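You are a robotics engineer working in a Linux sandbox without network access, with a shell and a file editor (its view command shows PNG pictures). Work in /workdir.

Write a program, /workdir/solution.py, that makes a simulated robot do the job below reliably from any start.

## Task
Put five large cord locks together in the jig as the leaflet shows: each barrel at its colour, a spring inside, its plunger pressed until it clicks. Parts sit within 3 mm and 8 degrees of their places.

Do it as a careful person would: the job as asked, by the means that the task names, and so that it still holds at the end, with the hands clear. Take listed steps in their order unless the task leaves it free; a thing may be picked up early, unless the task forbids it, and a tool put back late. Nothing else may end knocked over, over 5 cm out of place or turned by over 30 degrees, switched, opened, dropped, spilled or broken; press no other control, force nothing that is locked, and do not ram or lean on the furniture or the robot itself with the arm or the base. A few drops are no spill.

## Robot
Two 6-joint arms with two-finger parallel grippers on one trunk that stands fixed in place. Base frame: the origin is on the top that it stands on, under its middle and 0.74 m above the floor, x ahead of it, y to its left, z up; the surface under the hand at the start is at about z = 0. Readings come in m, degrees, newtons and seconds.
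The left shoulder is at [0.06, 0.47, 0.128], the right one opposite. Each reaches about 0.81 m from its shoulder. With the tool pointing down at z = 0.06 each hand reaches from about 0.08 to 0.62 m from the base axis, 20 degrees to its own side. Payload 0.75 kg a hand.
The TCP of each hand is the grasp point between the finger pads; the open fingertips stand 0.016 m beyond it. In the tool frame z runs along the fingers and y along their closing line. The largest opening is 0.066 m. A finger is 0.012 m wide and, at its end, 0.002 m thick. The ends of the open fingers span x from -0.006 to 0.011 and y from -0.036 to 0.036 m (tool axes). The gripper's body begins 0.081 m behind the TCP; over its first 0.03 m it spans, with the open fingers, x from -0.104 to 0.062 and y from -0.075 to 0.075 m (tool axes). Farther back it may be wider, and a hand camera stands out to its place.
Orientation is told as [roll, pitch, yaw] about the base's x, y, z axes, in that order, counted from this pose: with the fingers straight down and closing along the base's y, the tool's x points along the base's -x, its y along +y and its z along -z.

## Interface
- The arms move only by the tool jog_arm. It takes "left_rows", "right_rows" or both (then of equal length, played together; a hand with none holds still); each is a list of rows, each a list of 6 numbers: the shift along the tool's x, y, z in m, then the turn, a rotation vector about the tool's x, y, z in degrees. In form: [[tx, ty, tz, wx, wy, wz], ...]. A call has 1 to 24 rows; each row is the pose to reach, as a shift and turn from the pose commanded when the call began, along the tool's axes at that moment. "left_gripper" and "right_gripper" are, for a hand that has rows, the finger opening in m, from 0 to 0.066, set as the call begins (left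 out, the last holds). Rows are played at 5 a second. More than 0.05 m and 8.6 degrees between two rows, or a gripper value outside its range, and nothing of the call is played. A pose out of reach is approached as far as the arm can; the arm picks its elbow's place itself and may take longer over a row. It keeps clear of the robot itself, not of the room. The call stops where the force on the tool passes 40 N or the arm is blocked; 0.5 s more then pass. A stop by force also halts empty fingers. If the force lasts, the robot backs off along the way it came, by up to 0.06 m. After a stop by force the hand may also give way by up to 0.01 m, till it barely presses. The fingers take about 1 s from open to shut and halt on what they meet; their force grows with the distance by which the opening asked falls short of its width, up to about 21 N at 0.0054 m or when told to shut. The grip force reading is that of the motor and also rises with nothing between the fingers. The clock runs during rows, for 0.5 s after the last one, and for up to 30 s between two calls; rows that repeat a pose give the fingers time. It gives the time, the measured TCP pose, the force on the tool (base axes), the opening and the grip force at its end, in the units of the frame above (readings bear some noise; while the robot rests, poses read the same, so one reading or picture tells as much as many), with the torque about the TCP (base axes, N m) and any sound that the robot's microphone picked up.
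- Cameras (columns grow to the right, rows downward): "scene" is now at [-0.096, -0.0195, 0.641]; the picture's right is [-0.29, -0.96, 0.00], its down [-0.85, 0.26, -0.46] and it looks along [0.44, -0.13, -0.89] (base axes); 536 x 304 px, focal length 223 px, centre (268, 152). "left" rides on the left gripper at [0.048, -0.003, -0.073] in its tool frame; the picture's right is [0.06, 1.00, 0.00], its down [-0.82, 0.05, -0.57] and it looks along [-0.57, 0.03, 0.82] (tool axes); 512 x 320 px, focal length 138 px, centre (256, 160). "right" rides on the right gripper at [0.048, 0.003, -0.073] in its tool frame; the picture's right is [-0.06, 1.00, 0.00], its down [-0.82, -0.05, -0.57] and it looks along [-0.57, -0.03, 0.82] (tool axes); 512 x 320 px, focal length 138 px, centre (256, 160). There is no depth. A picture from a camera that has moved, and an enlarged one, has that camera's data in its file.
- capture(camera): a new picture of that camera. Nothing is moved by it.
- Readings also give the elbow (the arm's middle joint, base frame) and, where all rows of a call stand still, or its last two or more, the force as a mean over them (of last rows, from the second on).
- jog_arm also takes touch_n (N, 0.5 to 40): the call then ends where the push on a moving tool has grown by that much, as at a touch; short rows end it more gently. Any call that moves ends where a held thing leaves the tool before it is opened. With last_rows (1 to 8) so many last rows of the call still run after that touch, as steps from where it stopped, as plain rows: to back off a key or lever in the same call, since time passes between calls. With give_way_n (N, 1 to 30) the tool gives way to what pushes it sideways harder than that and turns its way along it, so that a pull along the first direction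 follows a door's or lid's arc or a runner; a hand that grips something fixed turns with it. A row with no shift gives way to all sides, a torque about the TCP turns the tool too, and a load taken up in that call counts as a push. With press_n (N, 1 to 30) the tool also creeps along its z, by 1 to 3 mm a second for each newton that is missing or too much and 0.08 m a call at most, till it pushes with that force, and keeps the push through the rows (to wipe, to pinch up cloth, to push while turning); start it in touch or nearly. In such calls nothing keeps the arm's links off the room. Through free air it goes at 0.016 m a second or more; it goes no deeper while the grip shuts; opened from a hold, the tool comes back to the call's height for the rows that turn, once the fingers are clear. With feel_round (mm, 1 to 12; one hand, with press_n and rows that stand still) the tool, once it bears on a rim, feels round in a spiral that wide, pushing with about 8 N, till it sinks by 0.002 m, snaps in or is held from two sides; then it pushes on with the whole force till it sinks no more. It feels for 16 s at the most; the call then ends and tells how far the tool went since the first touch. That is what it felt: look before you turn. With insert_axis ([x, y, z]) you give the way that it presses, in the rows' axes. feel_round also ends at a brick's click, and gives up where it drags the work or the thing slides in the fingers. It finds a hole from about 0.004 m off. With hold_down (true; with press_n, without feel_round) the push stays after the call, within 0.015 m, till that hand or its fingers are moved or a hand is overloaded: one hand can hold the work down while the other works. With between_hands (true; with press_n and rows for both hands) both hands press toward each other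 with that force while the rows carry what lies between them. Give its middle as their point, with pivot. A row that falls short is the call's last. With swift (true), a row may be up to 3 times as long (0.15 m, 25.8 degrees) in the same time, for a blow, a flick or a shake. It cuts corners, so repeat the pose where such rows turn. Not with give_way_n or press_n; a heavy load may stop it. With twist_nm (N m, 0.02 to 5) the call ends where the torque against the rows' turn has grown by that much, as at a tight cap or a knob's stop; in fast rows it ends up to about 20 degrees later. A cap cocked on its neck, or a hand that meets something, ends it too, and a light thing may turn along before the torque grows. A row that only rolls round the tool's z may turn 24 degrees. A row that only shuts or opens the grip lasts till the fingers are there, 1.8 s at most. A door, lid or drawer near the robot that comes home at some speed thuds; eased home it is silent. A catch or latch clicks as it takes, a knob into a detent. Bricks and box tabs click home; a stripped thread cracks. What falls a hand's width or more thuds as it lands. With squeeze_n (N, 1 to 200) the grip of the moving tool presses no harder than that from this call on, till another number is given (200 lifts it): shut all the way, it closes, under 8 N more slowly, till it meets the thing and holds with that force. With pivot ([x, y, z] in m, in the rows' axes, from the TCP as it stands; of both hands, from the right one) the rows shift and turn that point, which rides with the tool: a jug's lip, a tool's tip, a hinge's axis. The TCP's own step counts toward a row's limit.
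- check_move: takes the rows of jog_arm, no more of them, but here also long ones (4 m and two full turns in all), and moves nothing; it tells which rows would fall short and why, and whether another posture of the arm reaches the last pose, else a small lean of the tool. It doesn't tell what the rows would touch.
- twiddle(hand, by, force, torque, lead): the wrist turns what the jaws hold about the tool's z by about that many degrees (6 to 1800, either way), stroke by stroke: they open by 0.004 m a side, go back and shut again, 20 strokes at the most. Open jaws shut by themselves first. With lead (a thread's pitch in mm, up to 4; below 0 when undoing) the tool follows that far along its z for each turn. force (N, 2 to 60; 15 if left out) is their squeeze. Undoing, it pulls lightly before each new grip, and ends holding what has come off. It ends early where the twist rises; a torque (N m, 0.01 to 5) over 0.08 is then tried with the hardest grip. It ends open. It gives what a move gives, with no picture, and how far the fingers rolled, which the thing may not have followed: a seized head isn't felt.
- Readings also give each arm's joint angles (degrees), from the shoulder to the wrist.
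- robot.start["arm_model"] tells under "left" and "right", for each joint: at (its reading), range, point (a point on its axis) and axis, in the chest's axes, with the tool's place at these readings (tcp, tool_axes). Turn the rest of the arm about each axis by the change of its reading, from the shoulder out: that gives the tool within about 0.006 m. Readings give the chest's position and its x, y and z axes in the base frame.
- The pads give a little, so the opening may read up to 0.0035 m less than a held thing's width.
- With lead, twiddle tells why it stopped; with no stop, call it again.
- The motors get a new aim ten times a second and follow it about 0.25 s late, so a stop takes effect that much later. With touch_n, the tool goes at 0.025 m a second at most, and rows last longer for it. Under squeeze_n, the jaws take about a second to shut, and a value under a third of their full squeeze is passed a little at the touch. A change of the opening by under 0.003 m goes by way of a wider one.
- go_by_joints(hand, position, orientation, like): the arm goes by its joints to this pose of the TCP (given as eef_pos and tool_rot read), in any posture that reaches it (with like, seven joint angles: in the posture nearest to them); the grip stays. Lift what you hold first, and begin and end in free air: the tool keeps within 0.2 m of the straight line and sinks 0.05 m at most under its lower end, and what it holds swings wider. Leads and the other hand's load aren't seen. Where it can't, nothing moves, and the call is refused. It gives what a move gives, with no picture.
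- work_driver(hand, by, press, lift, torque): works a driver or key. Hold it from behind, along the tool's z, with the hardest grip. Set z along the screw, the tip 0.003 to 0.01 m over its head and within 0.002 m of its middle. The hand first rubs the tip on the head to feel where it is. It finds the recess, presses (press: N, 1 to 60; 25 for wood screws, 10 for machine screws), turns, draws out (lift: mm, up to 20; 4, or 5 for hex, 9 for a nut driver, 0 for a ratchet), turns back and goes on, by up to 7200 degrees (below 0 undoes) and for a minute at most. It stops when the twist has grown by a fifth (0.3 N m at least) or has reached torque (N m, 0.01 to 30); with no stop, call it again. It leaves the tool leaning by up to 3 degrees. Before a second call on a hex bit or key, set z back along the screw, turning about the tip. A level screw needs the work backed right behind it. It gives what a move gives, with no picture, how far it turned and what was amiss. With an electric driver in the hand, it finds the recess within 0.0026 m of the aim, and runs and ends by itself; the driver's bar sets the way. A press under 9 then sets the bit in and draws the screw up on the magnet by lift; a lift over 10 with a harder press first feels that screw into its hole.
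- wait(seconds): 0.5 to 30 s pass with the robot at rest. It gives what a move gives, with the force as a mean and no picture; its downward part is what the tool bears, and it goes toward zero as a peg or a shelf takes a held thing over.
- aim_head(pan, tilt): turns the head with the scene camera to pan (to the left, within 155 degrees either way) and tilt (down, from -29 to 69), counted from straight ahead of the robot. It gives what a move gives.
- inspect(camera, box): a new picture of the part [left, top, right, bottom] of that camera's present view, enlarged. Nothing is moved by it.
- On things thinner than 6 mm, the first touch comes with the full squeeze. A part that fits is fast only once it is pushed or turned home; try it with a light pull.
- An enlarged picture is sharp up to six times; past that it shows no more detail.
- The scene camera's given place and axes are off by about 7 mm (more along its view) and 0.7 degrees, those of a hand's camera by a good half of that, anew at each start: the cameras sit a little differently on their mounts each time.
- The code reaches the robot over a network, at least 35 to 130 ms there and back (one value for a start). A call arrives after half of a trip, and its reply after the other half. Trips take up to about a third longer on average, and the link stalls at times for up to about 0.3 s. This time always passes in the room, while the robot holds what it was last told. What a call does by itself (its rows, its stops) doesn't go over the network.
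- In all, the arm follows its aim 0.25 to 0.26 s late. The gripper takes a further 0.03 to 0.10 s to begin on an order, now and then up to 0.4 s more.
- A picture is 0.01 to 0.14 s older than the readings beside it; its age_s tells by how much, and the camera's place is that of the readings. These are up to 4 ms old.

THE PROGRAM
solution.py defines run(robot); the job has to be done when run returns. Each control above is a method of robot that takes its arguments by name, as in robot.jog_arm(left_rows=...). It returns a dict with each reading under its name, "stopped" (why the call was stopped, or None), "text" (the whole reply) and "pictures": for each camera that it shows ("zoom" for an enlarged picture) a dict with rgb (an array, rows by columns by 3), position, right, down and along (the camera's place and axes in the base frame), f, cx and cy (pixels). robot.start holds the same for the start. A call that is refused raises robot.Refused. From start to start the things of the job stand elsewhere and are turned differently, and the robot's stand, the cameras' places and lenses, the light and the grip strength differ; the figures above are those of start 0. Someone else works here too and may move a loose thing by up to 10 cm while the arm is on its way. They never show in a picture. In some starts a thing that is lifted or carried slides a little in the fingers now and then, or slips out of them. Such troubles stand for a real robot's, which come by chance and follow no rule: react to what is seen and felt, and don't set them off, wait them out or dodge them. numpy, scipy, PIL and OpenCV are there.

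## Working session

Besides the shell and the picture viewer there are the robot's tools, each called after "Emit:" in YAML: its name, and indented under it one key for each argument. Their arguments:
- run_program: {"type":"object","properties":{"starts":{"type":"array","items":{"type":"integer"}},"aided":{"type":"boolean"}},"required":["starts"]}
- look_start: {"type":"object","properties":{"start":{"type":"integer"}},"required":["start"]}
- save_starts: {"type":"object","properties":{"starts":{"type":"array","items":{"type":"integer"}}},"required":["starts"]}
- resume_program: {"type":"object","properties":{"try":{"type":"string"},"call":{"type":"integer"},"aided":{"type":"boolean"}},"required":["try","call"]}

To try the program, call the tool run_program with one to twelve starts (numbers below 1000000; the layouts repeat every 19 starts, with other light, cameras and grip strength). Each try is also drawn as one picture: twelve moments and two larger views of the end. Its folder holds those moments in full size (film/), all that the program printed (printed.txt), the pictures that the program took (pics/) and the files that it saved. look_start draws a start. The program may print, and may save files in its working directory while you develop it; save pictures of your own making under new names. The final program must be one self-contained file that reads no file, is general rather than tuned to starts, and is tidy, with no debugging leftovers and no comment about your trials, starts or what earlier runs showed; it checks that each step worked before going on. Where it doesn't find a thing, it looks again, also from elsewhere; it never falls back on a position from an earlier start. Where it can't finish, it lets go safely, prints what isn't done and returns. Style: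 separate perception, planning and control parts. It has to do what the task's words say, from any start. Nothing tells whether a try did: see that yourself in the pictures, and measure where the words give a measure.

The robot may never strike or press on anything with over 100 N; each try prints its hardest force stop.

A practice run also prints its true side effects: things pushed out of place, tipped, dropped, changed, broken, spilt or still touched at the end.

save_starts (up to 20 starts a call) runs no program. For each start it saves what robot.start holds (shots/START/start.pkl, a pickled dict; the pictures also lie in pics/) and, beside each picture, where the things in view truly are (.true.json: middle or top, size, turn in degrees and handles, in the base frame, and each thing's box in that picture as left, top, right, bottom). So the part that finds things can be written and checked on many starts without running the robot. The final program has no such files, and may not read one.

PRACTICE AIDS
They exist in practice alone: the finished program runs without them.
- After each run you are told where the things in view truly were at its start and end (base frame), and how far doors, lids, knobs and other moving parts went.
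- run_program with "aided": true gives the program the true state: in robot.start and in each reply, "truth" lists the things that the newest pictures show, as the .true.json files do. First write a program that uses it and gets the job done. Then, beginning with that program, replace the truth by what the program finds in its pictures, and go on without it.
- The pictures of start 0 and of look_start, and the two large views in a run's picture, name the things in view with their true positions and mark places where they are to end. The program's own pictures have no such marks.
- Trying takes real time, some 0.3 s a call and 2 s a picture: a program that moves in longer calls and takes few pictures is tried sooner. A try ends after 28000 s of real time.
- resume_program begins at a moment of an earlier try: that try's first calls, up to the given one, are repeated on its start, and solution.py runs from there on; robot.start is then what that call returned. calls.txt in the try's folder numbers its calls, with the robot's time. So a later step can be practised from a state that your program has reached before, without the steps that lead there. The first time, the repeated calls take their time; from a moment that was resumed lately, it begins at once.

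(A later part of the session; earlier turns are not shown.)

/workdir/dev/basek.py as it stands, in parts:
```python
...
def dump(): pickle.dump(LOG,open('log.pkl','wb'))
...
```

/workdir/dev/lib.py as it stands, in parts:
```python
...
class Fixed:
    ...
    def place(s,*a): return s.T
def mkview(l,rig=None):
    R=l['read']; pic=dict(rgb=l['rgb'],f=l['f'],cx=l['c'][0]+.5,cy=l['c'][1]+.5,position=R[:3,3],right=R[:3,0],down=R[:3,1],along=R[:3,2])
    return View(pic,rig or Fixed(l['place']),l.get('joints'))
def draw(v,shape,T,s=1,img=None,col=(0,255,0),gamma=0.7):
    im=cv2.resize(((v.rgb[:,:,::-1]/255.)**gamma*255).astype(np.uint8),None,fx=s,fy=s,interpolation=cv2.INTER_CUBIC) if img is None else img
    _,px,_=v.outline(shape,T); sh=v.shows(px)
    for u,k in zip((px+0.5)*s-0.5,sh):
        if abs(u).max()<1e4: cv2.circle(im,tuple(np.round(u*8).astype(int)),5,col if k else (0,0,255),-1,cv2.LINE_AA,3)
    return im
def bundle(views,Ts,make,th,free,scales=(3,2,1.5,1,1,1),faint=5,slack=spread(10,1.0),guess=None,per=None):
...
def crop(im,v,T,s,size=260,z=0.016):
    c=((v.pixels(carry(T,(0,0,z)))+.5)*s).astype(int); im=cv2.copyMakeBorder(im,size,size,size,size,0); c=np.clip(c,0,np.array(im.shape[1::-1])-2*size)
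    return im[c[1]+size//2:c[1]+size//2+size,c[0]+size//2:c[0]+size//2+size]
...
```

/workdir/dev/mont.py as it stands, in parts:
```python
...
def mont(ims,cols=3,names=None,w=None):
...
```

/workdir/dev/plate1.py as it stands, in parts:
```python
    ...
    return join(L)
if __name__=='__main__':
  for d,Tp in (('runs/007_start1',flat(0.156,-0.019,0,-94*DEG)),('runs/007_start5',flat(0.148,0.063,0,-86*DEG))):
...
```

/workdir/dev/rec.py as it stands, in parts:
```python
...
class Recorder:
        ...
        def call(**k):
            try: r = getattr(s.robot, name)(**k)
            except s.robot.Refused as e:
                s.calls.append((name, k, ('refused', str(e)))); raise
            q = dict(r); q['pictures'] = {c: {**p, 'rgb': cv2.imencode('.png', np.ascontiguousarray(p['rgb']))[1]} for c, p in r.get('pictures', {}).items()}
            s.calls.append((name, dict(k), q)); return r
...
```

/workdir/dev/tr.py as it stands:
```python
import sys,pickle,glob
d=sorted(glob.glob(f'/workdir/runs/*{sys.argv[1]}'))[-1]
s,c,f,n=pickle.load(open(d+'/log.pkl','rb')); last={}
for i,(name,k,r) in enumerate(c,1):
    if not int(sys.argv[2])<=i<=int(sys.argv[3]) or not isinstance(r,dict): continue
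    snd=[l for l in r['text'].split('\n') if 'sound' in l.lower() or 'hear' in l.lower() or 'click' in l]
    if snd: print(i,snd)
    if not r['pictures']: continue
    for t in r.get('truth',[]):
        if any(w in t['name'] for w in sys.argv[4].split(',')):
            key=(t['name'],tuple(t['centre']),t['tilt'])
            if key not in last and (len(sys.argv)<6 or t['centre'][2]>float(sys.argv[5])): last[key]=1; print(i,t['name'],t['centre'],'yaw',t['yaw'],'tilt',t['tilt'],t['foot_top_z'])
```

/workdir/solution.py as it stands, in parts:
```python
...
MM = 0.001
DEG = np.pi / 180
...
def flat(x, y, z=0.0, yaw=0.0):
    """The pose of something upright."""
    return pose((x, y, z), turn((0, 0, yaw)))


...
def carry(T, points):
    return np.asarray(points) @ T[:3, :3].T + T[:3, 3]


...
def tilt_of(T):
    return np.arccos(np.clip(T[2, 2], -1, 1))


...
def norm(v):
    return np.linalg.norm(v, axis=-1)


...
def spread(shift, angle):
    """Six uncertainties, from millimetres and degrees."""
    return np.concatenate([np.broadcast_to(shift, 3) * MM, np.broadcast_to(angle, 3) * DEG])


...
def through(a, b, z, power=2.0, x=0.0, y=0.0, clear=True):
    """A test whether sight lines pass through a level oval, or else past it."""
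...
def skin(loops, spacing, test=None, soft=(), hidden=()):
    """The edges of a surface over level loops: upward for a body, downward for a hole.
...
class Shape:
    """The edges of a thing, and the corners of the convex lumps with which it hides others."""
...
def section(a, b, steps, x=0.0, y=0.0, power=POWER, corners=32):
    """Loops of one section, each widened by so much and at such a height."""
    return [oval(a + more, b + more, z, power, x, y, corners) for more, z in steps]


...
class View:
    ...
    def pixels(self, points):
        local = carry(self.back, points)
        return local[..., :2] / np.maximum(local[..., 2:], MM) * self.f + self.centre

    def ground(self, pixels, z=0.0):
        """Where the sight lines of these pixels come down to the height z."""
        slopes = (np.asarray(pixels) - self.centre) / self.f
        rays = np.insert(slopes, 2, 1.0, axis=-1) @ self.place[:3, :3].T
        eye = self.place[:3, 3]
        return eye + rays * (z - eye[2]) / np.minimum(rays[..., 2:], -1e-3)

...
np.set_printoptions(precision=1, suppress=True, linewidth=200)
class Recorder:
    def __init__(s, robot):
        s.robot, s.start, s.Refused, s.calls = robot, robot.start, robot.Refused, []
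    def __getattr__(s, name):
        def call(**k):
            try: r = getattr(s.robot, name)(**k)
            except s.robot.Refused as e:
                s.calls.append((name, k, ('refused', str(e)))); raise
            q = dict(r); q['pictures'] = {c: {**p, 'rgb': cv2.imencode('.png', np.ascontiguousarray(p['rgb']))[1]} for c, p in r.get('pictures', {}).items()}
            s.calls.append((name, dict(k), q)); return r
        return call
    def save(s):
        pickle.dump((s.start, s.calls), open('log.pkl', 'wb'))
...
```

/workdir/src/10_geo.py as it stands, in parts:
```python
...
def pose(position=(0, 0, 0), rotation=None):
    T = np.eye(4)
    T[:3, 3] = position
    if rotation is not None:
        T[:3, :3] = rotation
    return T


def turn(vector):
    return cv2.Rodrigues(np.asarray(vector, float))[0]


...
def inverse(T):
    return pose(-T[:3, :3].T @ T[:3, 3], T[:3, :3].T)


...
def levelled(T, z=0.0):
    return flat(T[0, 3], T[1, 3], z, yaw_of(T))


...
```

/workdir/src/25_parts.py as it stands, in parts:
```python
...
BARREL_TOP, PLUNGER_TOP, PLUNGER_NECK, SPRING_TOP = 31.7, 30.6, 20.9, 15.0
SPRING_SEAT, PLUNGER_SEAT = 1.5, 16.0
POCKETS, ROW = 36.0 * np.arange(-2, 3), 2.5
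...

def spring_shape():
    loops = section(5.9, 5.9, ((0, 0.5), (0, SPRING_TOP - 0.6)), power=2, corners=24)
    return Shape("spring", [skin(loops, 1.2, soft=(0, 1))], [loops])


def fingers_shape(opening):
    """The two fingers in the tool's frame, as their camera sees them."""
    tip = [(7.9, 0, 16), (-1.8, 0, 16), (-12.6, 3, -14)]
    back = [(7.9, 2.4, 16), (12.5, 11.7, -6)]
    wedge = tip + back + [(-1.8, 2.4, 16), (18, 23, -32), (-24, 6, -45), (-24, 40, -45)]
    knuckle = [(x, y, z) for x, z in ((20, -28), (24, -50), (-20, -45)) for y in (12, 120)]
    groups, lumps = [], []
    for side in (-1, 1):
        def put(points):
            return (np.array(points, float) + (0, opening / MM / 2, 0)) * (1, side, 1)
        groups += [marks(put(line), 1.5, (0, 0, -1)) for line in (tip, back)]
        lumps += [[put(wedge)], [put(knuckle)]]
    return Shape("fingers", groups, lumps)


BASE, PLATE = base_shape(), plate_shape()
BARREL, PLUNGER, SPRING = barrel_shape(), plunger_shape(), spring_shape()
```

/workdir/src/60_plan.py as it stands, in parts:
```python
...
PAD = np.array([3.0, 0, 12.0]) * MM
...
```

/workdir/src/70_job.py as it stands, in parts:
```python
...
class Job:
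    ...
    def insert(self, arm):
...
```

View /workdir/dev/m.png

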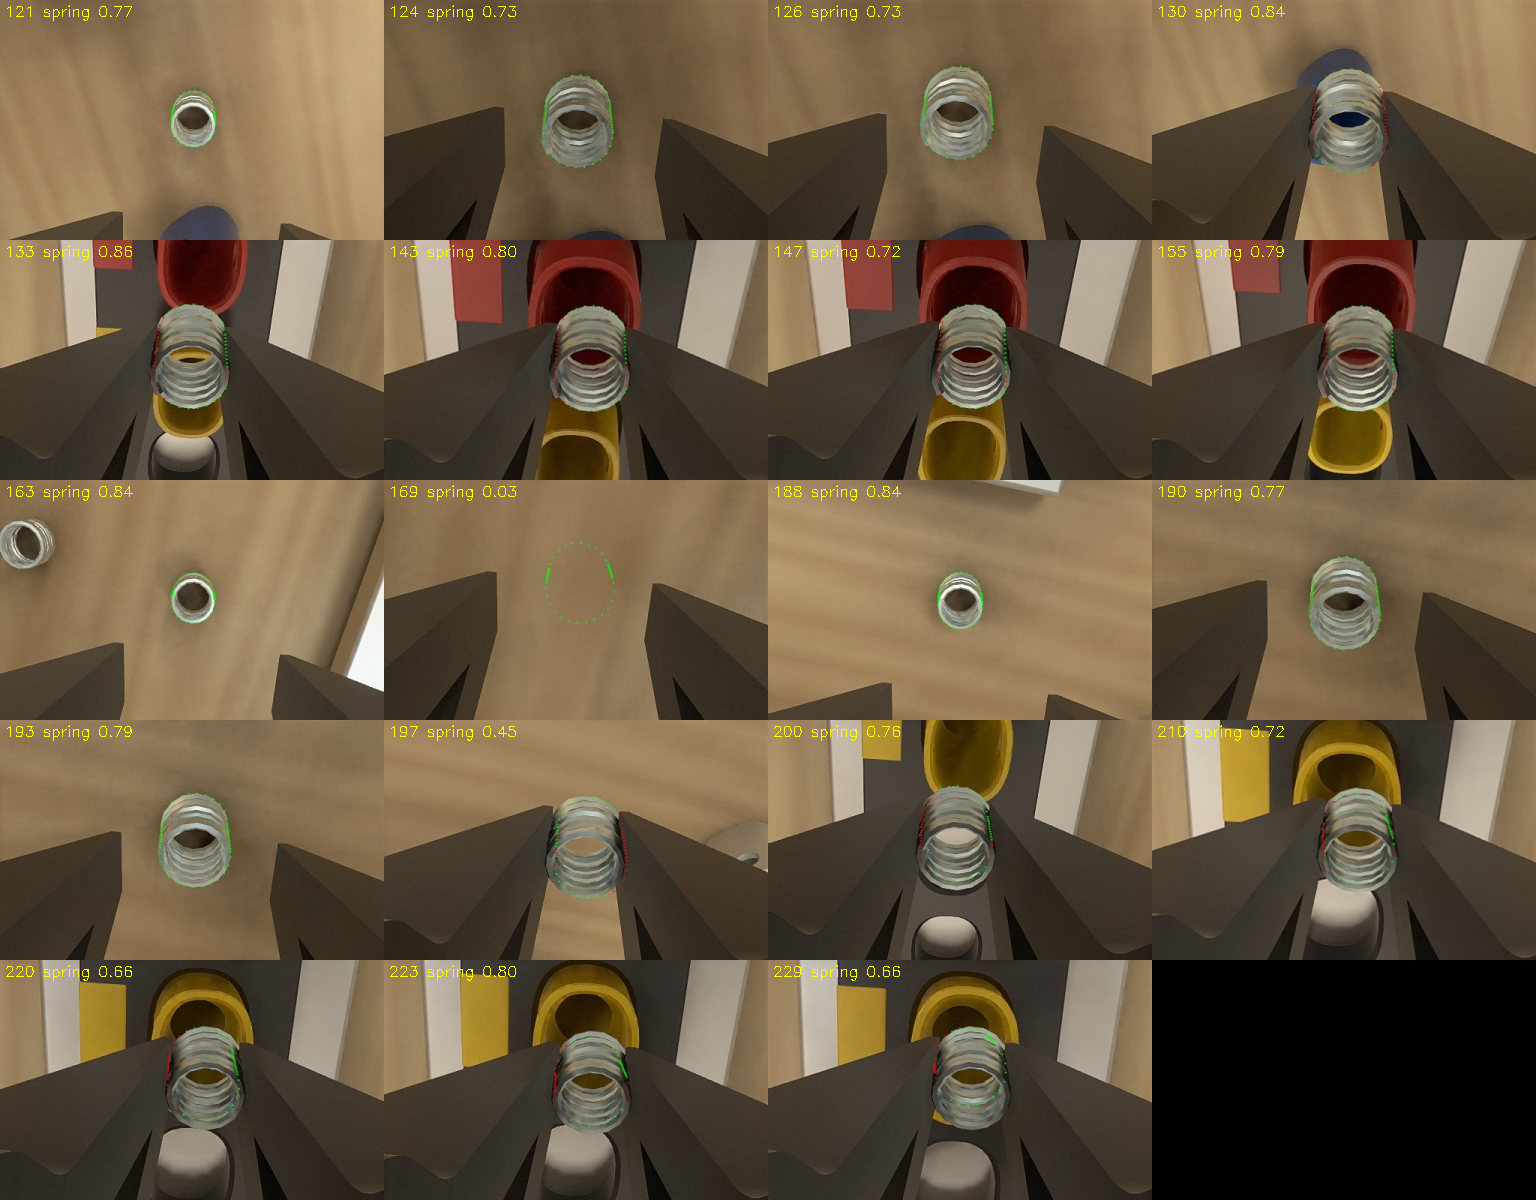

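```bash
cd /workdir && cat > dev/pic.py <<'E'
# usage: pic.py run scale crop call...   raw pictures of these calls
import sys,pickle,glob,cv2,numpy as np
sys.path.insert(0,'/workdir/dev'); from mont import mont
d=sorted(glob.glob(f'/workdir/runs/*{sys.argv[1]}'))[-1]
start,calls,fits,notes=pickle.load(open(d+'/log.pkl','rb'))
s=float(sys.argv[2]); c=int(sys.argv[3]); ims=[]; names=[]
for i in map(int,sys.argv[4:]):
    for cam,p in calls[i-1][2]['pictures'].items():
        im=cv2.imdecode(p['rgb'],1)[:,:,::-1]; h,w=im.shape[:2]
        if c: im=im[h//2-c:h//2+c,w//2-c:w//2+c]
        ims.append(cv2.resize(im,None,fx=s,fy=s,interpolation=cv2.INTER_CUBIC)); names.append(f'{i} {cam}')
cv2.imwrite('/workdir/dev/m.png',mont(ims,max(1,int(1560//ims[0].shape[1])),names))
E
python3 dev/pic.py start1 3 85 121 124 190 130 133 197; python3 dev/tr.py start1 118 200 spring | head -30; python3 - <<'E'
import json
print([t for t in json.load(open('/workdir/shots/1/pics/000_scene.true.json'))['things'] if 'spring' in t['name']][:1])
E
```

```text
121 large coil spring [0.347, 0.175, 0.008] yaw 13.0 tilt 0 [0.0, 0.015]
121 large coil spring [0.461, -0.05, 0.008] yaw 12.0 tilt 0 [0.0, 0.015]
121 large coil spring [0.422, 0.013, 0.008] yaw -102.0 tilt 0 [0.0, 0.015]
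121 large coil spring [0.419, -0.074, 0.008] yaw 141.0 tilt 0 [0.0, 0.015]
130 large coil spring [0.343, 0.178, 0.103] yaw 14.0 tilt 1 [0.095, 0.11]
133 large coil spring [0.337, 0.08, 0.1] yaw -147.0 tilt 2 [0.092, 0.108]
134 large coil spring [0.468, 0.011, 0.008] yaw 96.0 tilt 0 [0.0, 0.015]
143 large coil spring [0.341, 0.081, 0.068] yaw -146.0 tilt 4 [0.06, 0.076]
147 large coil spring [0.34, 0.084, 0.07] yaw -147.0 tilt 9 [0.061, 0.078]
155 large coil spring [0.339, 0.087, 0.071] yaw -147.0 tilt 17 [0.062, 0.081]
163 large coil spring [0.34, 0.075, 0.032] yaw -134.0 tilt 37 [0.021, 0.043]
169 large coil spring [0.406, 0.112, 0.008] yaw -105.0 tilt 0 [0.0, 0.015]
197 large coil spring [0.404, 0.115, 0.099] yaw -98.0 tilt 1 [0.091, 0.106]
200 large coil spring [0.337, 0.047, 0.102] yaw 165.0 tilt 2 [0.094, 0.11]
[{'name': 'large coil spring', 'centre': [0.347, 0.175, 0.008], 'size': [0.012, 0.012, 0.015], 'yaw': 13.0, 'tilt': 0, 'foot_top_z': [0.0, 0.015]}]
```

View /workdir/dev/m.png

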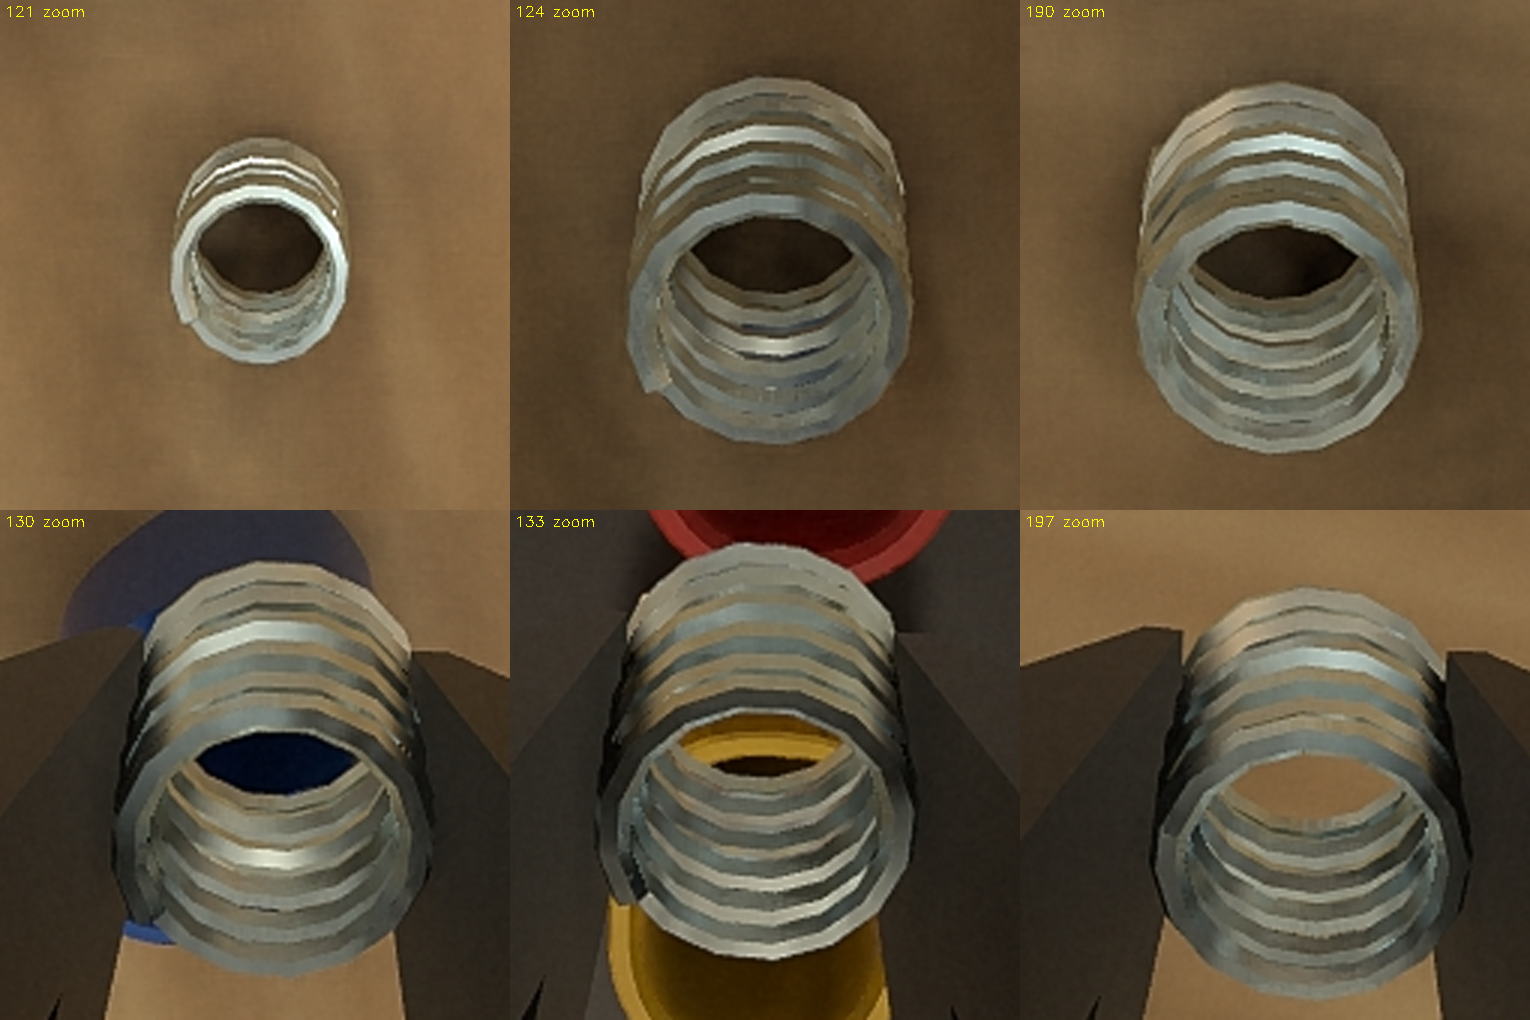

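```bash
cd /workdir && cat > dev/replay.py <<'E'
"""Replays a recorded run with its own solution.py, and collects every hand-camera search."""
import sys,pickle,glob,cv2,numpy as np,os
def replay(name,upto=10**9,patch=None):
    d=sorted(glob.glob(f'/workdir/runs/*{name}'))[-1]
    start,calls,fits,notes=pickle.load(open(d+'/log.pkl','rb'))
    class End(BaseException): pass
    class R:
        class Refused(Exception): pass
        def __init__(s): s.start=start; s.i=0
        def __getattr__(s,n):
            def call(**k):
                if s.i>=min(len(calls),upto): raise End
                m,kk,r=calls[s.i]; s.i+=1
                assert m==n,(s.i,m,n)
                if not isinstance(r,dict): raise R.Refused(r[1])
                r=dict(r); r['pictures']={c:{**p,'rgb':cv2.imdecode(p['rgb'],1)} for c,p in r['pictures'].items()}; return r
            return call
    G={'__name__':'sol'}; exec(open(d+'/solution.py').read(),G); robot=R(); out=[]
    G['Recorder'].save=lambda s:None
    s0=G['search']
    def search(view,shape,starts,*a,**k):
        f=s0(view,shape,starts,*a,**k)
        if view.joints is not None:
            out.append(dict(call=robot.i,name=shape.name,rgb=view.rgb,f=view.f,c=view.centre,read=view.read,place=view.place.copy(),joints=view.joints,covered=view.covered.copy(),pose=f.pose,q=f.quality,guess=starts[0],truth=calls[robot.i-1][2].get('truth'),tool=[a.tool for a in JOB[0].arms if a.rig is view.rig][0]))
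        return f
    G['search']=search; JOB=[]; i0=G['Job'].__init__
    def init(s,r): i0(s,r); JOB.append(s)
    G['Job'].__init__=init
    if patch: patch(G)
    try: G['run'](robot)
    except End: pass
    return out,G,JOB[0]
if __name__=='__main__':
    for n in sys.argv[1:]:
        out,G,job=replay(n); pickle.dump(out,open(f'/workdir/dev/fits_{n}.pkl','wb')); print(n,len(out))
E
(python3 dev/replay.py 017_start1 & python3 dev/replay.py 017_start8; wait) 2>&1 | tail -8
cat > dev/ba_spring.py <<'E'
exec(open('/workdir/dev/lib.py').read())
def make(t):
    outer=section(t['ro'],t['ro'],((0,t['z0']),(0,t['z1'])),power=2,corners=24)
    inner=section(t['ri'],t['ri'],((0,t['z3']),(0,t['z2'])),power=2,corners=24)
    return Shape('spring',[skin(outer,1.2,soft=(0,1)),skin(inner,30,through(t['ri']+.05,t['ri']+.05,t['z3']-.01),soft=(0,1))],[outer])
V=[];T=[];L=[]
for n in ('017_start1','017_start8'):
    for l in pickle.load(open(f'/workdir/dev/fits_{n}.pkl','rb')):
        if l['name']=='spring' and l['pose'][2,3]<0.01 and l['q']>.5:
            v=mkview(l); v.covered=l['covered']; V.append(v); 
            P=l['pose']; c=carry(P,(0,0,.0075)); g=v.ground(v.pixels(c),0.0075); T.append(flat(g[0],g[1])); L.append(l)
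th=dict(ro=6.,ri=4.8,z0=.5,z1=14.5,z2=.5,z3=14.5)
Ts,th=bundle(V,T,make,th,['ro','ri','z1','z2','z3'],scales=(2,1.5,1,1,1),slack=spread((10,10,0.6),(0.4,.4,1)))
for l,t,v in zip(L,Ts,V): print(l['call'],t[:3,3]/MM,round(tilt_of(t)/DEG,2),round(norm(v.place[:3,3]-t[:3,3])/MM))
cv2.imwrite('/workdir/dev/m.png',mont([crop(draw(v,make(th),t,2),v,t,2,300,0.008) for v,t in zip(V,Ts)][:10],5))
E
python3 dev/ba_spring.py
```

```text
Again: the right arm was stopped: stopped in row 2 (right hand): the force on the tool passed its limit at 47 N (the readings are from after the stop); the commanded pose is now the measured one.
Again: the left arm was stopped: stopped in row 3 (left hand): the force on the tool passed its limit at 43 N (the readings are from after the stop); the commanded pose is now the measured one.
>", line 1520, in glide
  File "<string>", line 1081, in glide
  File "<string>", line 1025, in play
sol.Trouble: the left arm was stopped: stopped in row 3 (left hand): the force on the tool passed its limit at 42 N (the readings are from after the stop); the commanded pose is now the measured one

017_start8 79
2 0.589 {'ro': 5.79, 'ri': 4.76, 'z1': 13.24, 'z2': 0.29, 'z3': 14.34}
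1.5 0.519 {'ro': 5.84, 'ri': 4.74, 'z1': 12.67, 'z2': -0.34, 'z3': 13.68}
1 0.444 {'ro': 5.89, 'ri': 4.69, 'z1': 12.44, 'z2': -0.4, 'z3': 13.38}
1 0.444 {'ro': 5.89, 'ri': 4.67, 'z1': 12.42, 'z2': -0.37, 'z3': 13.32}
1 0.44 {'ro': 5.89, 'ri': 4.67, 'z1': 12.42, 'z2': -0.36, 'z3': 13.3}
sd [0.01 0.03 0.11 0.13 0.16]
121 [338.46 176.34  -0.35] 0.07 185
124 [338.3  177.06   0.23] 0.02 115
126 [338.27 176.73   0.53] 0.2 114
163 [414.9   15.33  -0.48] 0.19 186
188 [399.27 112.68  -0.26] 0.11 183
190 [399.26 112.63   0.38] 0.11 114
193 [398.92 112.69   0.72] 0.05 113
129 [389.71  86.62  -0.22] 0.15 181
133 [389.54  86.54   0.15] 0.18 112
175 [382.26  30.31  -0.23] 0.25 177
179 [382.52  30.19   0.6 ] 0.47 114
```

View /workdir/dev/m.png

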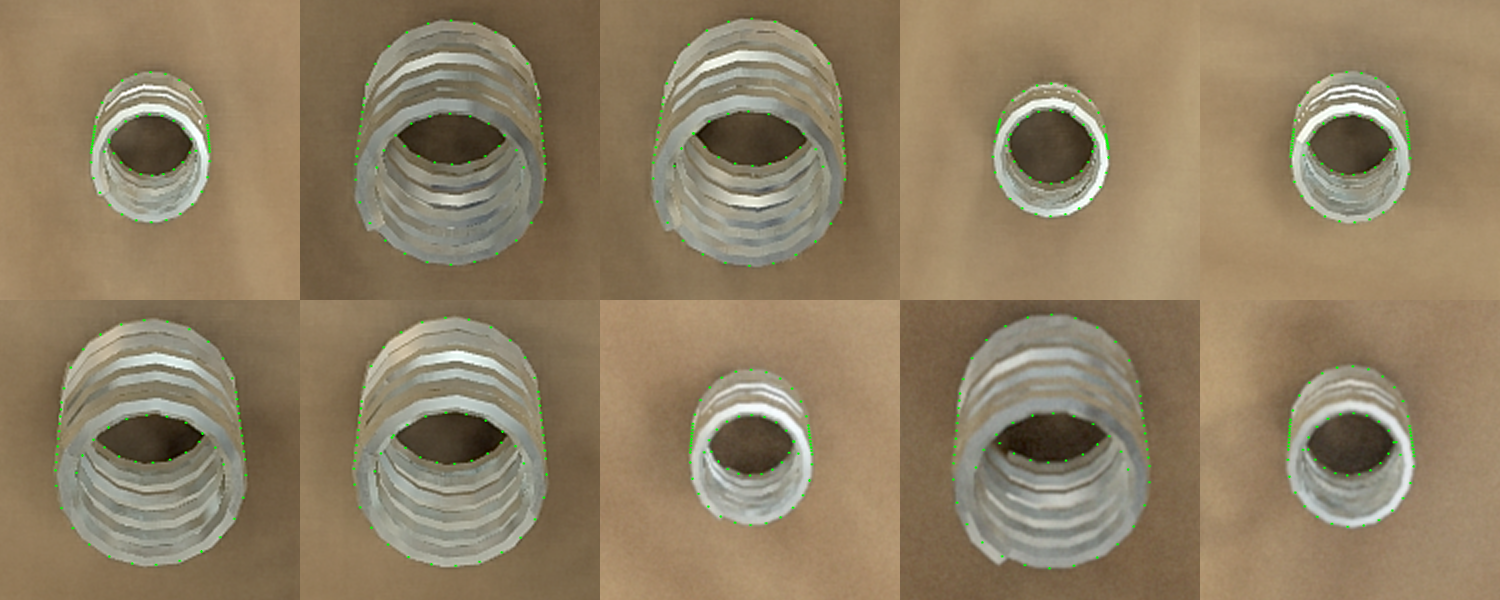

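```bash
cd /workdir && python3 - <<'E'
import re
p='src/25_parts.py'; s=open(p).read()
old=s[s.index('def spring_shape'):s.index('def fingers_shape')]
new='''def spring_shape():
    def tube(radius, low, high):
        return section(radius, radius, ((0, low), (0, high)), power=2, corners=24)
    coil = skin(tube(5.83, 1.5, SPRING_TOP - 1.5), 1.2, soft=(0, 1))
    bore = skin(tube(4.63, SPRING_TOP - 0.7, 0.7), 30, through(4.7, 4.7, SPRING_TOP - 0.71), soft=(0, 1))
    return Shape("spring", [coil, bore], [tube(5.88, 0, SPRING_TOP)])


'''
s=s.replace(old,new).replace('SPRING_SEAT, PLUNGER_SEAT = 1.5, 16.0','SPRING_SEAT, PLUNGER_SEAT = 2.5, 17.7')
open(p,'w').write(s)
E
cat > dev/t2.py <<'E'
exec(open('/workdir/dev/lib.py').read())
SH={s.name:s for s in (SPRING,BARREL,PLUNGER,PLATE)}
ims=[]
for n in ('017_start1','017_start8'):
    taken=None
    for l in pickle.load(open(f'/workdir/dev/fits_{n}.pkl','rb')):
        if l['name']!=sys.argv[1]: continue
        S=SH[l['name']]
        if l['pose'][2,3]<0.01: taken=None; continue
        v=mkview(l); v.covered=l['covered']
        if taken is None: taken=inverse(l['tool'])@l['guess']; print()
        centre=pose((0,0,S.size[2]/2))
        out=[]
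        for a in (0,-6,6,-12,12):
            g=l['tool']@pose(PAD)@pose(rotation=turn((0,a*DEG,0)))@pose(-PAD)@taken
            R=inverse(g)@l['tool']
            f=search(v,S,[g],(3*MM,)*3,spread((2,2,2),(3,3,2)),3,4)
            h=inverse(l['tool'])@f.pose; out.append((f.quality,a,carry(h,(0,0,0))/MM,np.arctan2(h[:2,2],-h[2,2])/DEG,f))
        q,a,p,t,f=max(out,key=lambda o:o[0]-abs(o[1])*.004)
        print(l['call'],np.array([o[0] for o in out]),a,p,t,'| 0:',out[0][2],out[0][3])
        ims.append(crop(draw(v,S,f.pose,1.5),v,f.pose,1.5,260,0.008))
cv2.imwrite('/workdir/dev/m.png',mont(ims[:18],6))
E
python3 dev/t2.py spring
```

```text
130 [0.61 0.67 0.63 0.61 0.68] -6 [ 1.51  1.12 24.44] [ 7.65 -0.23] | 0: [ 1.52  1.3  25.  ] [ 1.61 -0.24]
133 [0.74 0.79 0.67 0.79 0.74] -6 [ 1.41 -1.41 22.67] [ 6.06 -1.12] | 0: [ 1.35 -1.67 26.44] [-0.26  0.45]
143 [0.66 0.79 0.61 0.71 0.53] -6 [-0.52 -0.9  25.06] [ 7.55 -0.8 ] | 0: [ 3.41 -1.32 21.93] [-0.02 -0.53]
147 [0.68 0.82 0.62 0.59 0.57] -6 [ 1.06 -0.9  22.69] [ 7.67 -1.81] | 0: [ 1.39 -1.35 26.4 ] [-0.32  0.09]
155 [0.73 0.6  0.73 0.77 0.47] 0 [ 1.56 -1.16 26.06] [-0.19 -0.05] | 0: [ 1.56 -1.16 26.06] [-0.19 -0.05]

197 [0.69 0.63 0.46 0.57 0.44] 0 [ 0.66  0.64 25.16] [ 2.56 -1.37] | 0: [ 0.66  0.64 25.16] [ 2.56 -1.37]
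200 [0.67 0.72 0.66 0.73 0.52] -6 [-0.4  -1.04 26.15] [ 6.01 -0.12] | 0: [ 0.42 -1.32 25.27] [ 1.1  -0.38]
210 [0.75 0.57 0.58 0.68 0.62] 0 [ 0.18 -1.04 25.04] [ 2.74 -1.21] | 0: [ 0.18 -1.04 25.04] [ 2.74 -1.21]
220 [0.67 0.74 0.61 0.74 0.6 ] -6 [-0.06 -1.04 23.87] [ 6.76 -0.01] | 0: [ 6.65 -1.92 25.52] [-0.71 -2.19]
223 [0.72 0.68 0.58 0.54 0.55] 0 [ 0.05 -0.63 25.8 ] [ 2.14 -1.51] | 0: [ 0.05 -0.63 25.8 ] [ 2.14 -1.51]
229 [0.68 0.64 0.63 0.67 0.66] 0 [ 7.43 -1.87 21.74] [ 0.25 -2.55] | 0: [ 7.43 -1.87 21.74] [ 0.25 -2.55]

137 [0.67 0.69 0.65 0.6  0.71] -6 [ 1.9  -0.64 24.96] [6.55 0.81] | 0: [ 4.12 -0.88 22.62] [2.31 1.3 ]
140 [0.76 0.6  0.52 0.55 0.65] 0 [ 8.32  0.54 20.04] [-0.84  0.72] | 0: [ 8.32  0.54 20.04] [-0.84  0.72]
148 [0.63 0.54 0.51 0.57 0.64] 0 [ 6.39  0.14 22.47] [1.58 1.67] | 0: [ 6.39  0.14 22.47] [1.58 1.67]
151 [0.64 0.67 0.62 0.62 0.73] 12 [ 7.09  0.56 25.  ] [-14.1    2.35] | 0: [ 6.08  0.03 22.47] [1.84 1.61]
157 [0.67 0.71 0.43 0.66 0.71] -6 [ 3.42  0.88 26.03] [ 7.36 -0.43] | 0: [ 5.78  0.7  23.96] [ 2.11 -0.18]
167 [0.73 0.6  0.45 0.61 0.66] 0 [ 8.21  0.33 20.81] [-1.06  0.22] | 0: [ 8.21  0.33 20.81] [-1.06  0.22]

183 [0.7  0.66 0.54 0.65 0.71] 0 [ 3.52 -1.85 20.95] [1.32 0.94] | 0: [ 3.52 -1.85 20.95] [1.32 0.94]
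185 [0.75 0.59 0.64 0.65 0.7 ] 0 [ 3.52 -1.39 20.61] [ 0.55 -0.47] | 0: [ 3.52 -1.39 20.61] [ 0.55 -0.47]
192 [0.55 0.6  0.53 0.65 0.52] -12 [ 1.03 -1.21 22.11] [12.43 -1.02] | 0: [ 3.25 -1.85 22.39] [2.07 0.27]
202 [0.55 0.58 0.63 0.65 0.72] 12 [ 4.88 -1.33 21.99] [-14.24   0.33] | 0: [ 3.24 -1.59 23.03] [ 0.51 -1.44]
205 [0.68 0.58 0.56 0.6  0.48] 0 [ 1.15 -1.9  25.54] [0.2  2.35] | 0: [ 1.15 -1.9  25.54] [0.2  2.35]
211 [0.58 0.75 0.73 0.65 0.47] -6 [ 0.11 -0.88 23.45] [ 6.82 -0.36] | 0: [ 2.35 -1.87 23.66] [1.32 0.49]
```

```bash
cd /workdir && cat > dev/t2.py <<'E'
exec(open('/workdir/dev/lib.py').read())
S=SPRING
ims=[]
for n in ('017_start1','017_start8'):
    taken=None
    for l in pickle.load(open(f'/workdir/dev/fits_{n}.pkl','rb')):
        if l['name']!='spring': continue
        v=mkview(l); v.covered=l['covered']
        if l['pose'][2,3]<0.01:
            f=search(v,S,[levelled(l['guess'])],(6*MM,6*MM,0),spread((10,10,1.5),(.6,.6,1)),4,4)
            fix=inverse(l['pose'])@f.pose; taken=None; print('table',l['call'],round(f.quality,2),f.pose[:3,3]/MM); continue
        if taken is None: taken=inverse(l['tool'])@l['guess']@fix; print('taken',taken[:3,3]/MM, np.arctan2(taken[:2,2],-taken[2,2])/DEG)
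        g=l['tool']@taken
        f=search(v,S,[g],(4*MM,4*MM,0),spread((2,2,0.6),(.6,.6,1)),2,4)
        h=inverse(l['tool'])@f.pose
        print(l['call'],round(f.quality,2),h[:3,3]/MM,np.arctan2(h[:2,2],-h[2,2])/DEG)
        ims.append(crop(draw(v,S,f.pose,1.5),v,f.pose,1.5,260,0.008))
cv2.imwrite('/workdir/dev/m.png',mont(ims[:24],6))
E
python3 dev/t2.py spring
```

```text
table 121 0.79 [338.45 176.2   -0.76]
table 124 0.86 [338.18 176.69   0.11]
table 126 0.87 [338.14 176.36   0.47]
taken [ 5.14 -0.52 19.1 ] [-1.41  0.12]
130 0.89 [ 4.82  0.74 18.89] [-1.27 -0.01]
133 0.82 [ 4.73 -1.97 19.31] [-1.33  0.13]
143 0.86 [ 4.58 -1.48 19.1 ] [-1.4  -0.01]
147 0.79 [ 4.83 -1.66 19.14] [-1.32  0.07]
155 0.84 [ 4.86 -1.47 19.07] [-1.29  0.06]
table 163 0.85 [414.88  15.26  -1.01]
table 169 0.02 [422.86  20.6    0.81]
table 188 0.86 [399.09 112.59  -0.41]
table 190 0.87 [398.84 112.55   0.35]
table 193 0.89 [398.52 112.62   0.65]
taken [ 5.04 -1.25 19.47] [-1.09  0.23]
197 0.82 [ 4.19  0.11 18.9 ] [-0.44  0.21]
200 0.76 [ 3.77 -1.76 18.5 ] [-0.28  0.25]
210 0.85 [ 3.51 -1.71 19.18] [-0.91  0.29]
220 0.6 [ 8.33 -2.78 20.1 ] [-0.49  0.36]
223 0.53 [ 9.66 -2.24 19.26] [-1.2   0.18]
229 0.58 [ 8.6  -2.74 20.13] [-1.01  0.71]
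table 129 0.78 [389.52  86.4   -0.17]
table 133 0.83 [389.28  86.28  -0.03]
taken [ 5.21 -1.09 20.62] [-0.65  0.47]
137 0.78 [ 5.79 -0.59 20.64] [-0.46  0.  ]
140 0.79 [ 8.29  0.55 20.12] [-0.94  0.42]
148 0.8 [ 7.97  0.51 20.6 ] [-0.99  0.14]
151 0.83 [ 7.85  0.42 20.36] [-1.04  0.13]
157 0.77 [ 8.15  0.48 20.73] [-0.99  0.08]
167 0.73 [ 8.23  0.31 20.72] [-0.94  0.18]
table 175 0.82 [382.35  30.04  -0.18]
table 179 0.81 [382.67  29.78   0.56]
taken [ 5.47 -0.02 18.82] [-2.13  0.55]
183 0.74 [ 5.48 -1.9  18.73] [-1.96  0.27]
185 0.79 [ 5.4  -1.7  18.41] [-2.37  0.05]
192 0.82 [ 5.63 -1.34 18.25] [-2.25  0.76]
202 0.76 [ 5.41 -1.45 18.42] [-2.17  0.81]
205 0.75 [ 5.36 -1.68 18.28] [-2.25  0.73]
211 0.8 [ 5.29 -1.29 17.93] [-2.17  0.45]
```

View /workdir/dev/m.png

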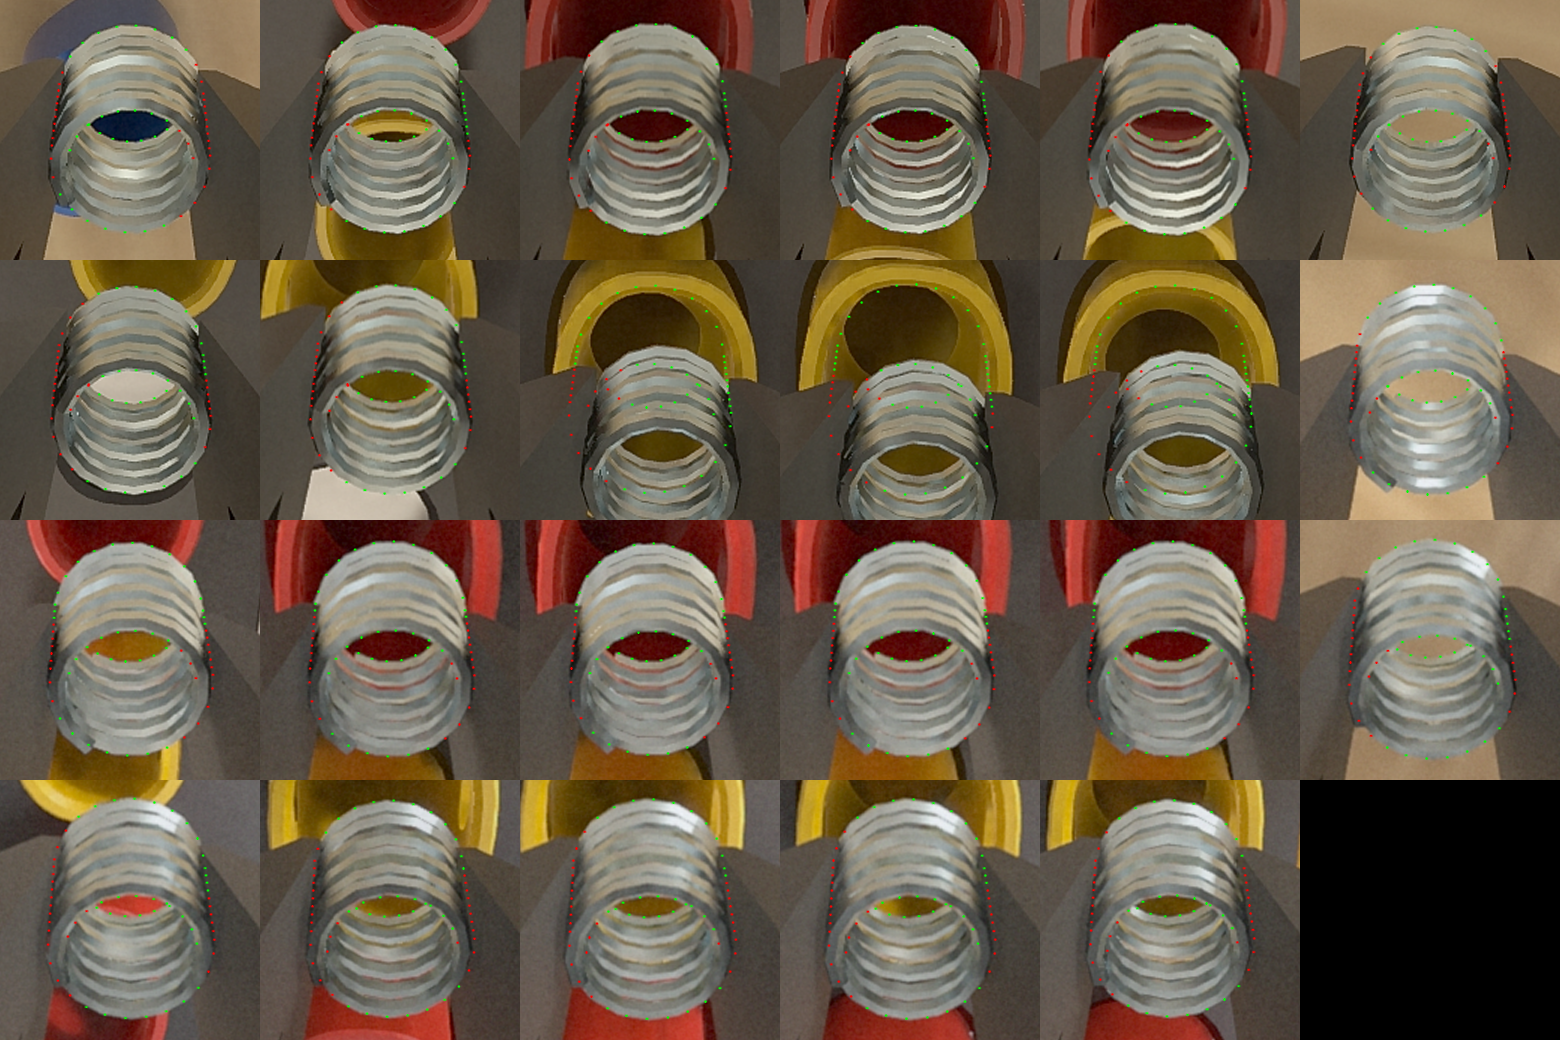

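```bash
cd /workdir && python3 - <<'E'
import pickle,collections
s,c,f,n=pickle.load(open('runs/017_start1/log.pkl','rb'))
print(collections.Counter((a,tuple(r['pictures']) if isinstance(r,dict) else None) for a,k,r in c))
print(c[-1][2]['clock'] if 'clock' in c[-1][2] else list(c[-1][2]))
for i in (253,254,255): print(c[i-1][2]['text'][:900]); print('--')
print([k for k in c[253][2]])
E
head -30 runs/017_start1/calls.txt | cut -c1-120; ls -la --time-style=full-iso runs/017_start1 runs/017_start8 runs/016_start1| cut -c24-; ls -la --time-style=full-iso runs/013*/printed.txt | cut -c24-
```

```text
Counter({('jog_arm', ()): 166, ('inspect', ('zoom',)): 95, ('go_by_joints', ()): 7, ('aim_head', ()): 2, ('wait', ()): 2})
['stopped', 'text', '4.38 times; it has an f, cx and cy of its own', 'truth', 'pictures']
clock: 447.0
left_eef_pos: [0.2202, 0.4733, 0.2477]
left_tool_rot: [1.7, -2.9, 0.8]
left_wrist_force: [1.0, -1.0, 1.1]
left_moment: [0.01, 0.06, 0.02]
left_grip_width: 0.0245
left_gripper_force: 0.0
left_joint angles: [1.1, -39.7, 0.0, 120.0, -1.8, 96.8, 1.6]
left_elbow: [-0.086, 0.473, 0.397]
right_eef_pos: [0.3384, 0.0796, 0.0843]
right_tool_rot: [0.8, -20.7, 87.7]
right_wrist_force: [1.6, 3.0, 2.5]
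right_moment: [-0.14, 0.15, 0.03]
right_grip_width: 0.0184
right_gripper_force: 25.8
right_joint angles: [59.8, 45.3, 0.0, 49.6, 11.1, 67.5, -30.8]
right_elbow: [0.188, -0.2489, 0.2972]
right joints allow a turn about the tool's z of: [200.0, -140.0]
chest position: [0.0002, 0.0001, 0.128]
chest axes: [[1.0, 0.0, 0.0], [0.0, 1.0, 0.0], [0.0, 0.0, 1.0]]
head pan, tilt: [0.1, 60.1]
--
clock: 448.4
left_eef_pos: [0.2202, 0.4733, 0.2477]
left_tool_rot: [1.7, -2.9, 0.8]
left_wrist_force: [0.6, -0.3, -0.3]
left_moment: [0.03, 0.06, -0.02]
left_grip_width: 0.0245
left_gripper_force: 0.0
left_joint angles: [1.1, -39.7, 0.0, 120.0, -1.8, 96.8, 1.6]
left_elbow: [-0.086, 0.473, 0.397]
right_eef_pos: [0.3377, 0.0806, 0.0772]
right_tool_rot: [0.8, -21.0, 87.6]
right_wrist_force: [1.1, 0.6, 7.0]
right_moment: [-0.2, 0.05, 0.02]
right_grip_width: 0.0184
right_gripper_force: 26.1
right_joint angles: [59.9, 45.4, 0.0, 50.8, 11.3, 65.8, -30.9]
right_elbow: [0.1881, -0.2489, 0.2961]
right joints allow a turn about the tool's z of: [200.0, -140.0]
chest position: [0.0002, 0.0001, 0.128]
chest axes: [[1.0, 0.0, 0.0001], [0.0, 1.0, 0.0], [-0.0001, 0.0, 1.0]]
head pan, tilt: [0.1, 60.1]
heard: snap
--
clock: 449.6
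left_eef_pos: [0.2202, 0.4733, 0.2477]
left_tool_rot: [1.7, -3.0, 0.8]
left_wrist_force: [0.8, -0.4, 0.1]
left_mean force: [0.61, 0.01, 0.11]
left_moment: [0.01, 0.06, 0.0]
left_grip_width: 0.0245
left_gripper_force: 0.0
left_joint angles: [1.1, -39.7, 0.0, 120.0, -1.8, 96.8, 1.6]
left_elbow: [-0.086, 0.473, 0.397]
right_eef_pos: [0.3377, 0.081, 0.0772]
right_tool_rot: [0.8, -21.1, 87.6]
right_wrist_force: [2.6, 3.0, 11.0]
right_mean force: [1.73, 2.42, 11.39]
right_moment: [-0.34, 0.13, 0.05]
right_grip_width: 0.0184
right_gripper_force: 25.9
right_joint angles: [59.9, 45.4, 0.0, 50.8, 11.3, 65.7, -30.9]
right_elbow: [0.1881, -0.2489, 0.2961]
right joints allow a turn about the tool's z of: [200.0, -140.0]
chest position: [0.0002, 0.0001, 0.128]
chest axes: [[1.0, 0.0, 0.0001], [0.0, 1.0, 0.0], [-0.0001, 0.0, 1.0]]
head pan, tilt: [0.1, 60.1]
--
['stopped', 'text', 'clock', 'left_eef_pos', 'left_tool_rot', 'left_wrist_force', 'left_moment', 'left_grip_width', 'left_gripper_force', 'left_joint angles', 'left_elbow', 'right_eef_pos', 'right_tool_rot', 'right_wrist_force', 'right_moment', 'right_grip_width', 'right_gripper_force', 'right_joint angles', 'right_elbow', "right joints allow a turn about the tool's z of", 'chest position', 'chest axes', 'head pan, tilt', 'heard', 'truth', 'pictures']
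1 2.6 s jog_arm
2 3.4 s go_by_joints
3 6.2 s jog_arm
4 7.0 s go_by_joints
5 8.2 s aim_head
6 9.7 s wait
7 9.8 s inspect
8 9.9 s inspect
9 10.0 s inspect
10 10.1 s inspect
11 10.2 s inspect
12 10.2 s inspect
13 10.3 s inspect
14 10.4 s inspect
15 10.5 s inspect
16 10.6 s inspect
17 10.7 s inspect
18 10.8 s inspect
19 34.7 s jog_arm
20 34.8 s inspect
21 35.2 s inspect
22 38.8 s jog_arm
23 38.9 s inspect
24 44.9 s jog_arm
25 47.1 s jog_arm
26 47.1 s inspect
27 52.9 s jog_arm
28 57.9 s jog_arm
29 57.9 s inspect
30 63.9 s jog_arm


nt    4096 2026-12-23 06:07:48.133919002 +0000 .
nt    4096 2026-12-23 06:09:33.709919002 +0000 ..
nt    1111 1970-01-01 00:00:00.000000000 +0000 calls.txt
nt    4096 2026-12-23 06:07:48.097919002 +0000 film
nt 1526770 1970-01-01 00:00:00.000000000 +0000 film.png
nt 8987258 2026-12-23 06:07:40.169919002 +0000 log.pkl
nt    4096 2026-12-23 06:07:39.709314789 +0000 pics
nt     805 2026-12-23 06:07:40.049919002 +0000 printed.txt
nt   69285 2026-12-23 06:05:46.964675014 +0000 solution.py



nt     4096 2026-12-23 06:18:16.129919002 +0000 .
nt     4096 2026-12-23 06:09:33.709919002 +0000 ..
nt     5311 1970-01-01 00:00:00.000000000 +0000 calls.txt
nt     4096 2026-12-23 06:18:15.917919002 +0000 film
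nt  1443679 1970-01-01 00:00:00.000000000 +0000 film.png
nt 25688695 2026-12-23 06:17:50.021919002 +0000 log.pkl
nt    12288 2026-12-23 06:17:49.664039160 +0000 pics
nt      558 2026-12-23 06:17:49.949919002 +0000 printed.txt
nt    70826 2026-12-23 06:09:33.531469531 +0000 solution.py



nt     4096 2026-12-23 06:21:25.393919002 +0000 .
nt     4096 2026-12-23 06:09:33.709919002 +0000 ..
nt     6277 1970-01-01 00:00:00.000000000 +0000 calls.txt
nt     4096 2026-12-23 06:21:25.185919002 +0000 film
nt  1574094 1970-01-01 00:00:00.000000000 +0000 film.png
nt 30993559 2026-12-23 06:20:56.157919002 +0000 log.pkl
nt    12288 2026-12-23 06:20:48.177919002 +0000 pics
nt      694 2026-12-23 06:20:56.089919002 +0000 printed.txt
nt    70826 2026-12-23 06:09:33.715816801 +0000 solution.py
t 0 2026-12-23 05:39:38.333919002 +0000 runs/013_start19/printed.txt
t 0 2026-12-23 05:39:39.153919002 +0000 runs/013_start20/printed.txt
t 0 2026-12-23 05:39:21.011302159 +0000 runs/013_start22/printed.txt
t 0 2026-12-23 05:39:37.755636474 +0000 runs/013_start23/printed.txt
t 0 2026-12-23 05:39:19.137919002 +0000 runs/013_start26/printed.txt
t 0 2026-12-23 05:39:56.430953945 +0000 runs/013_start28/printed.txt
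t 0 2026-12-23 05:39:55.537919002 +0000 runs/013_start29/printed.txt
t 0 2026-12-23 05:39:20.269919002 +0000 runs/013_start31/printed.txt
t 0 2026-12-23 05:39:20.355790008 +0000 runs/013_start33/printed.txt
t 0 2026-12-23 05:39:38.241207507 +0000 runs/013_start37/printed.txt
```

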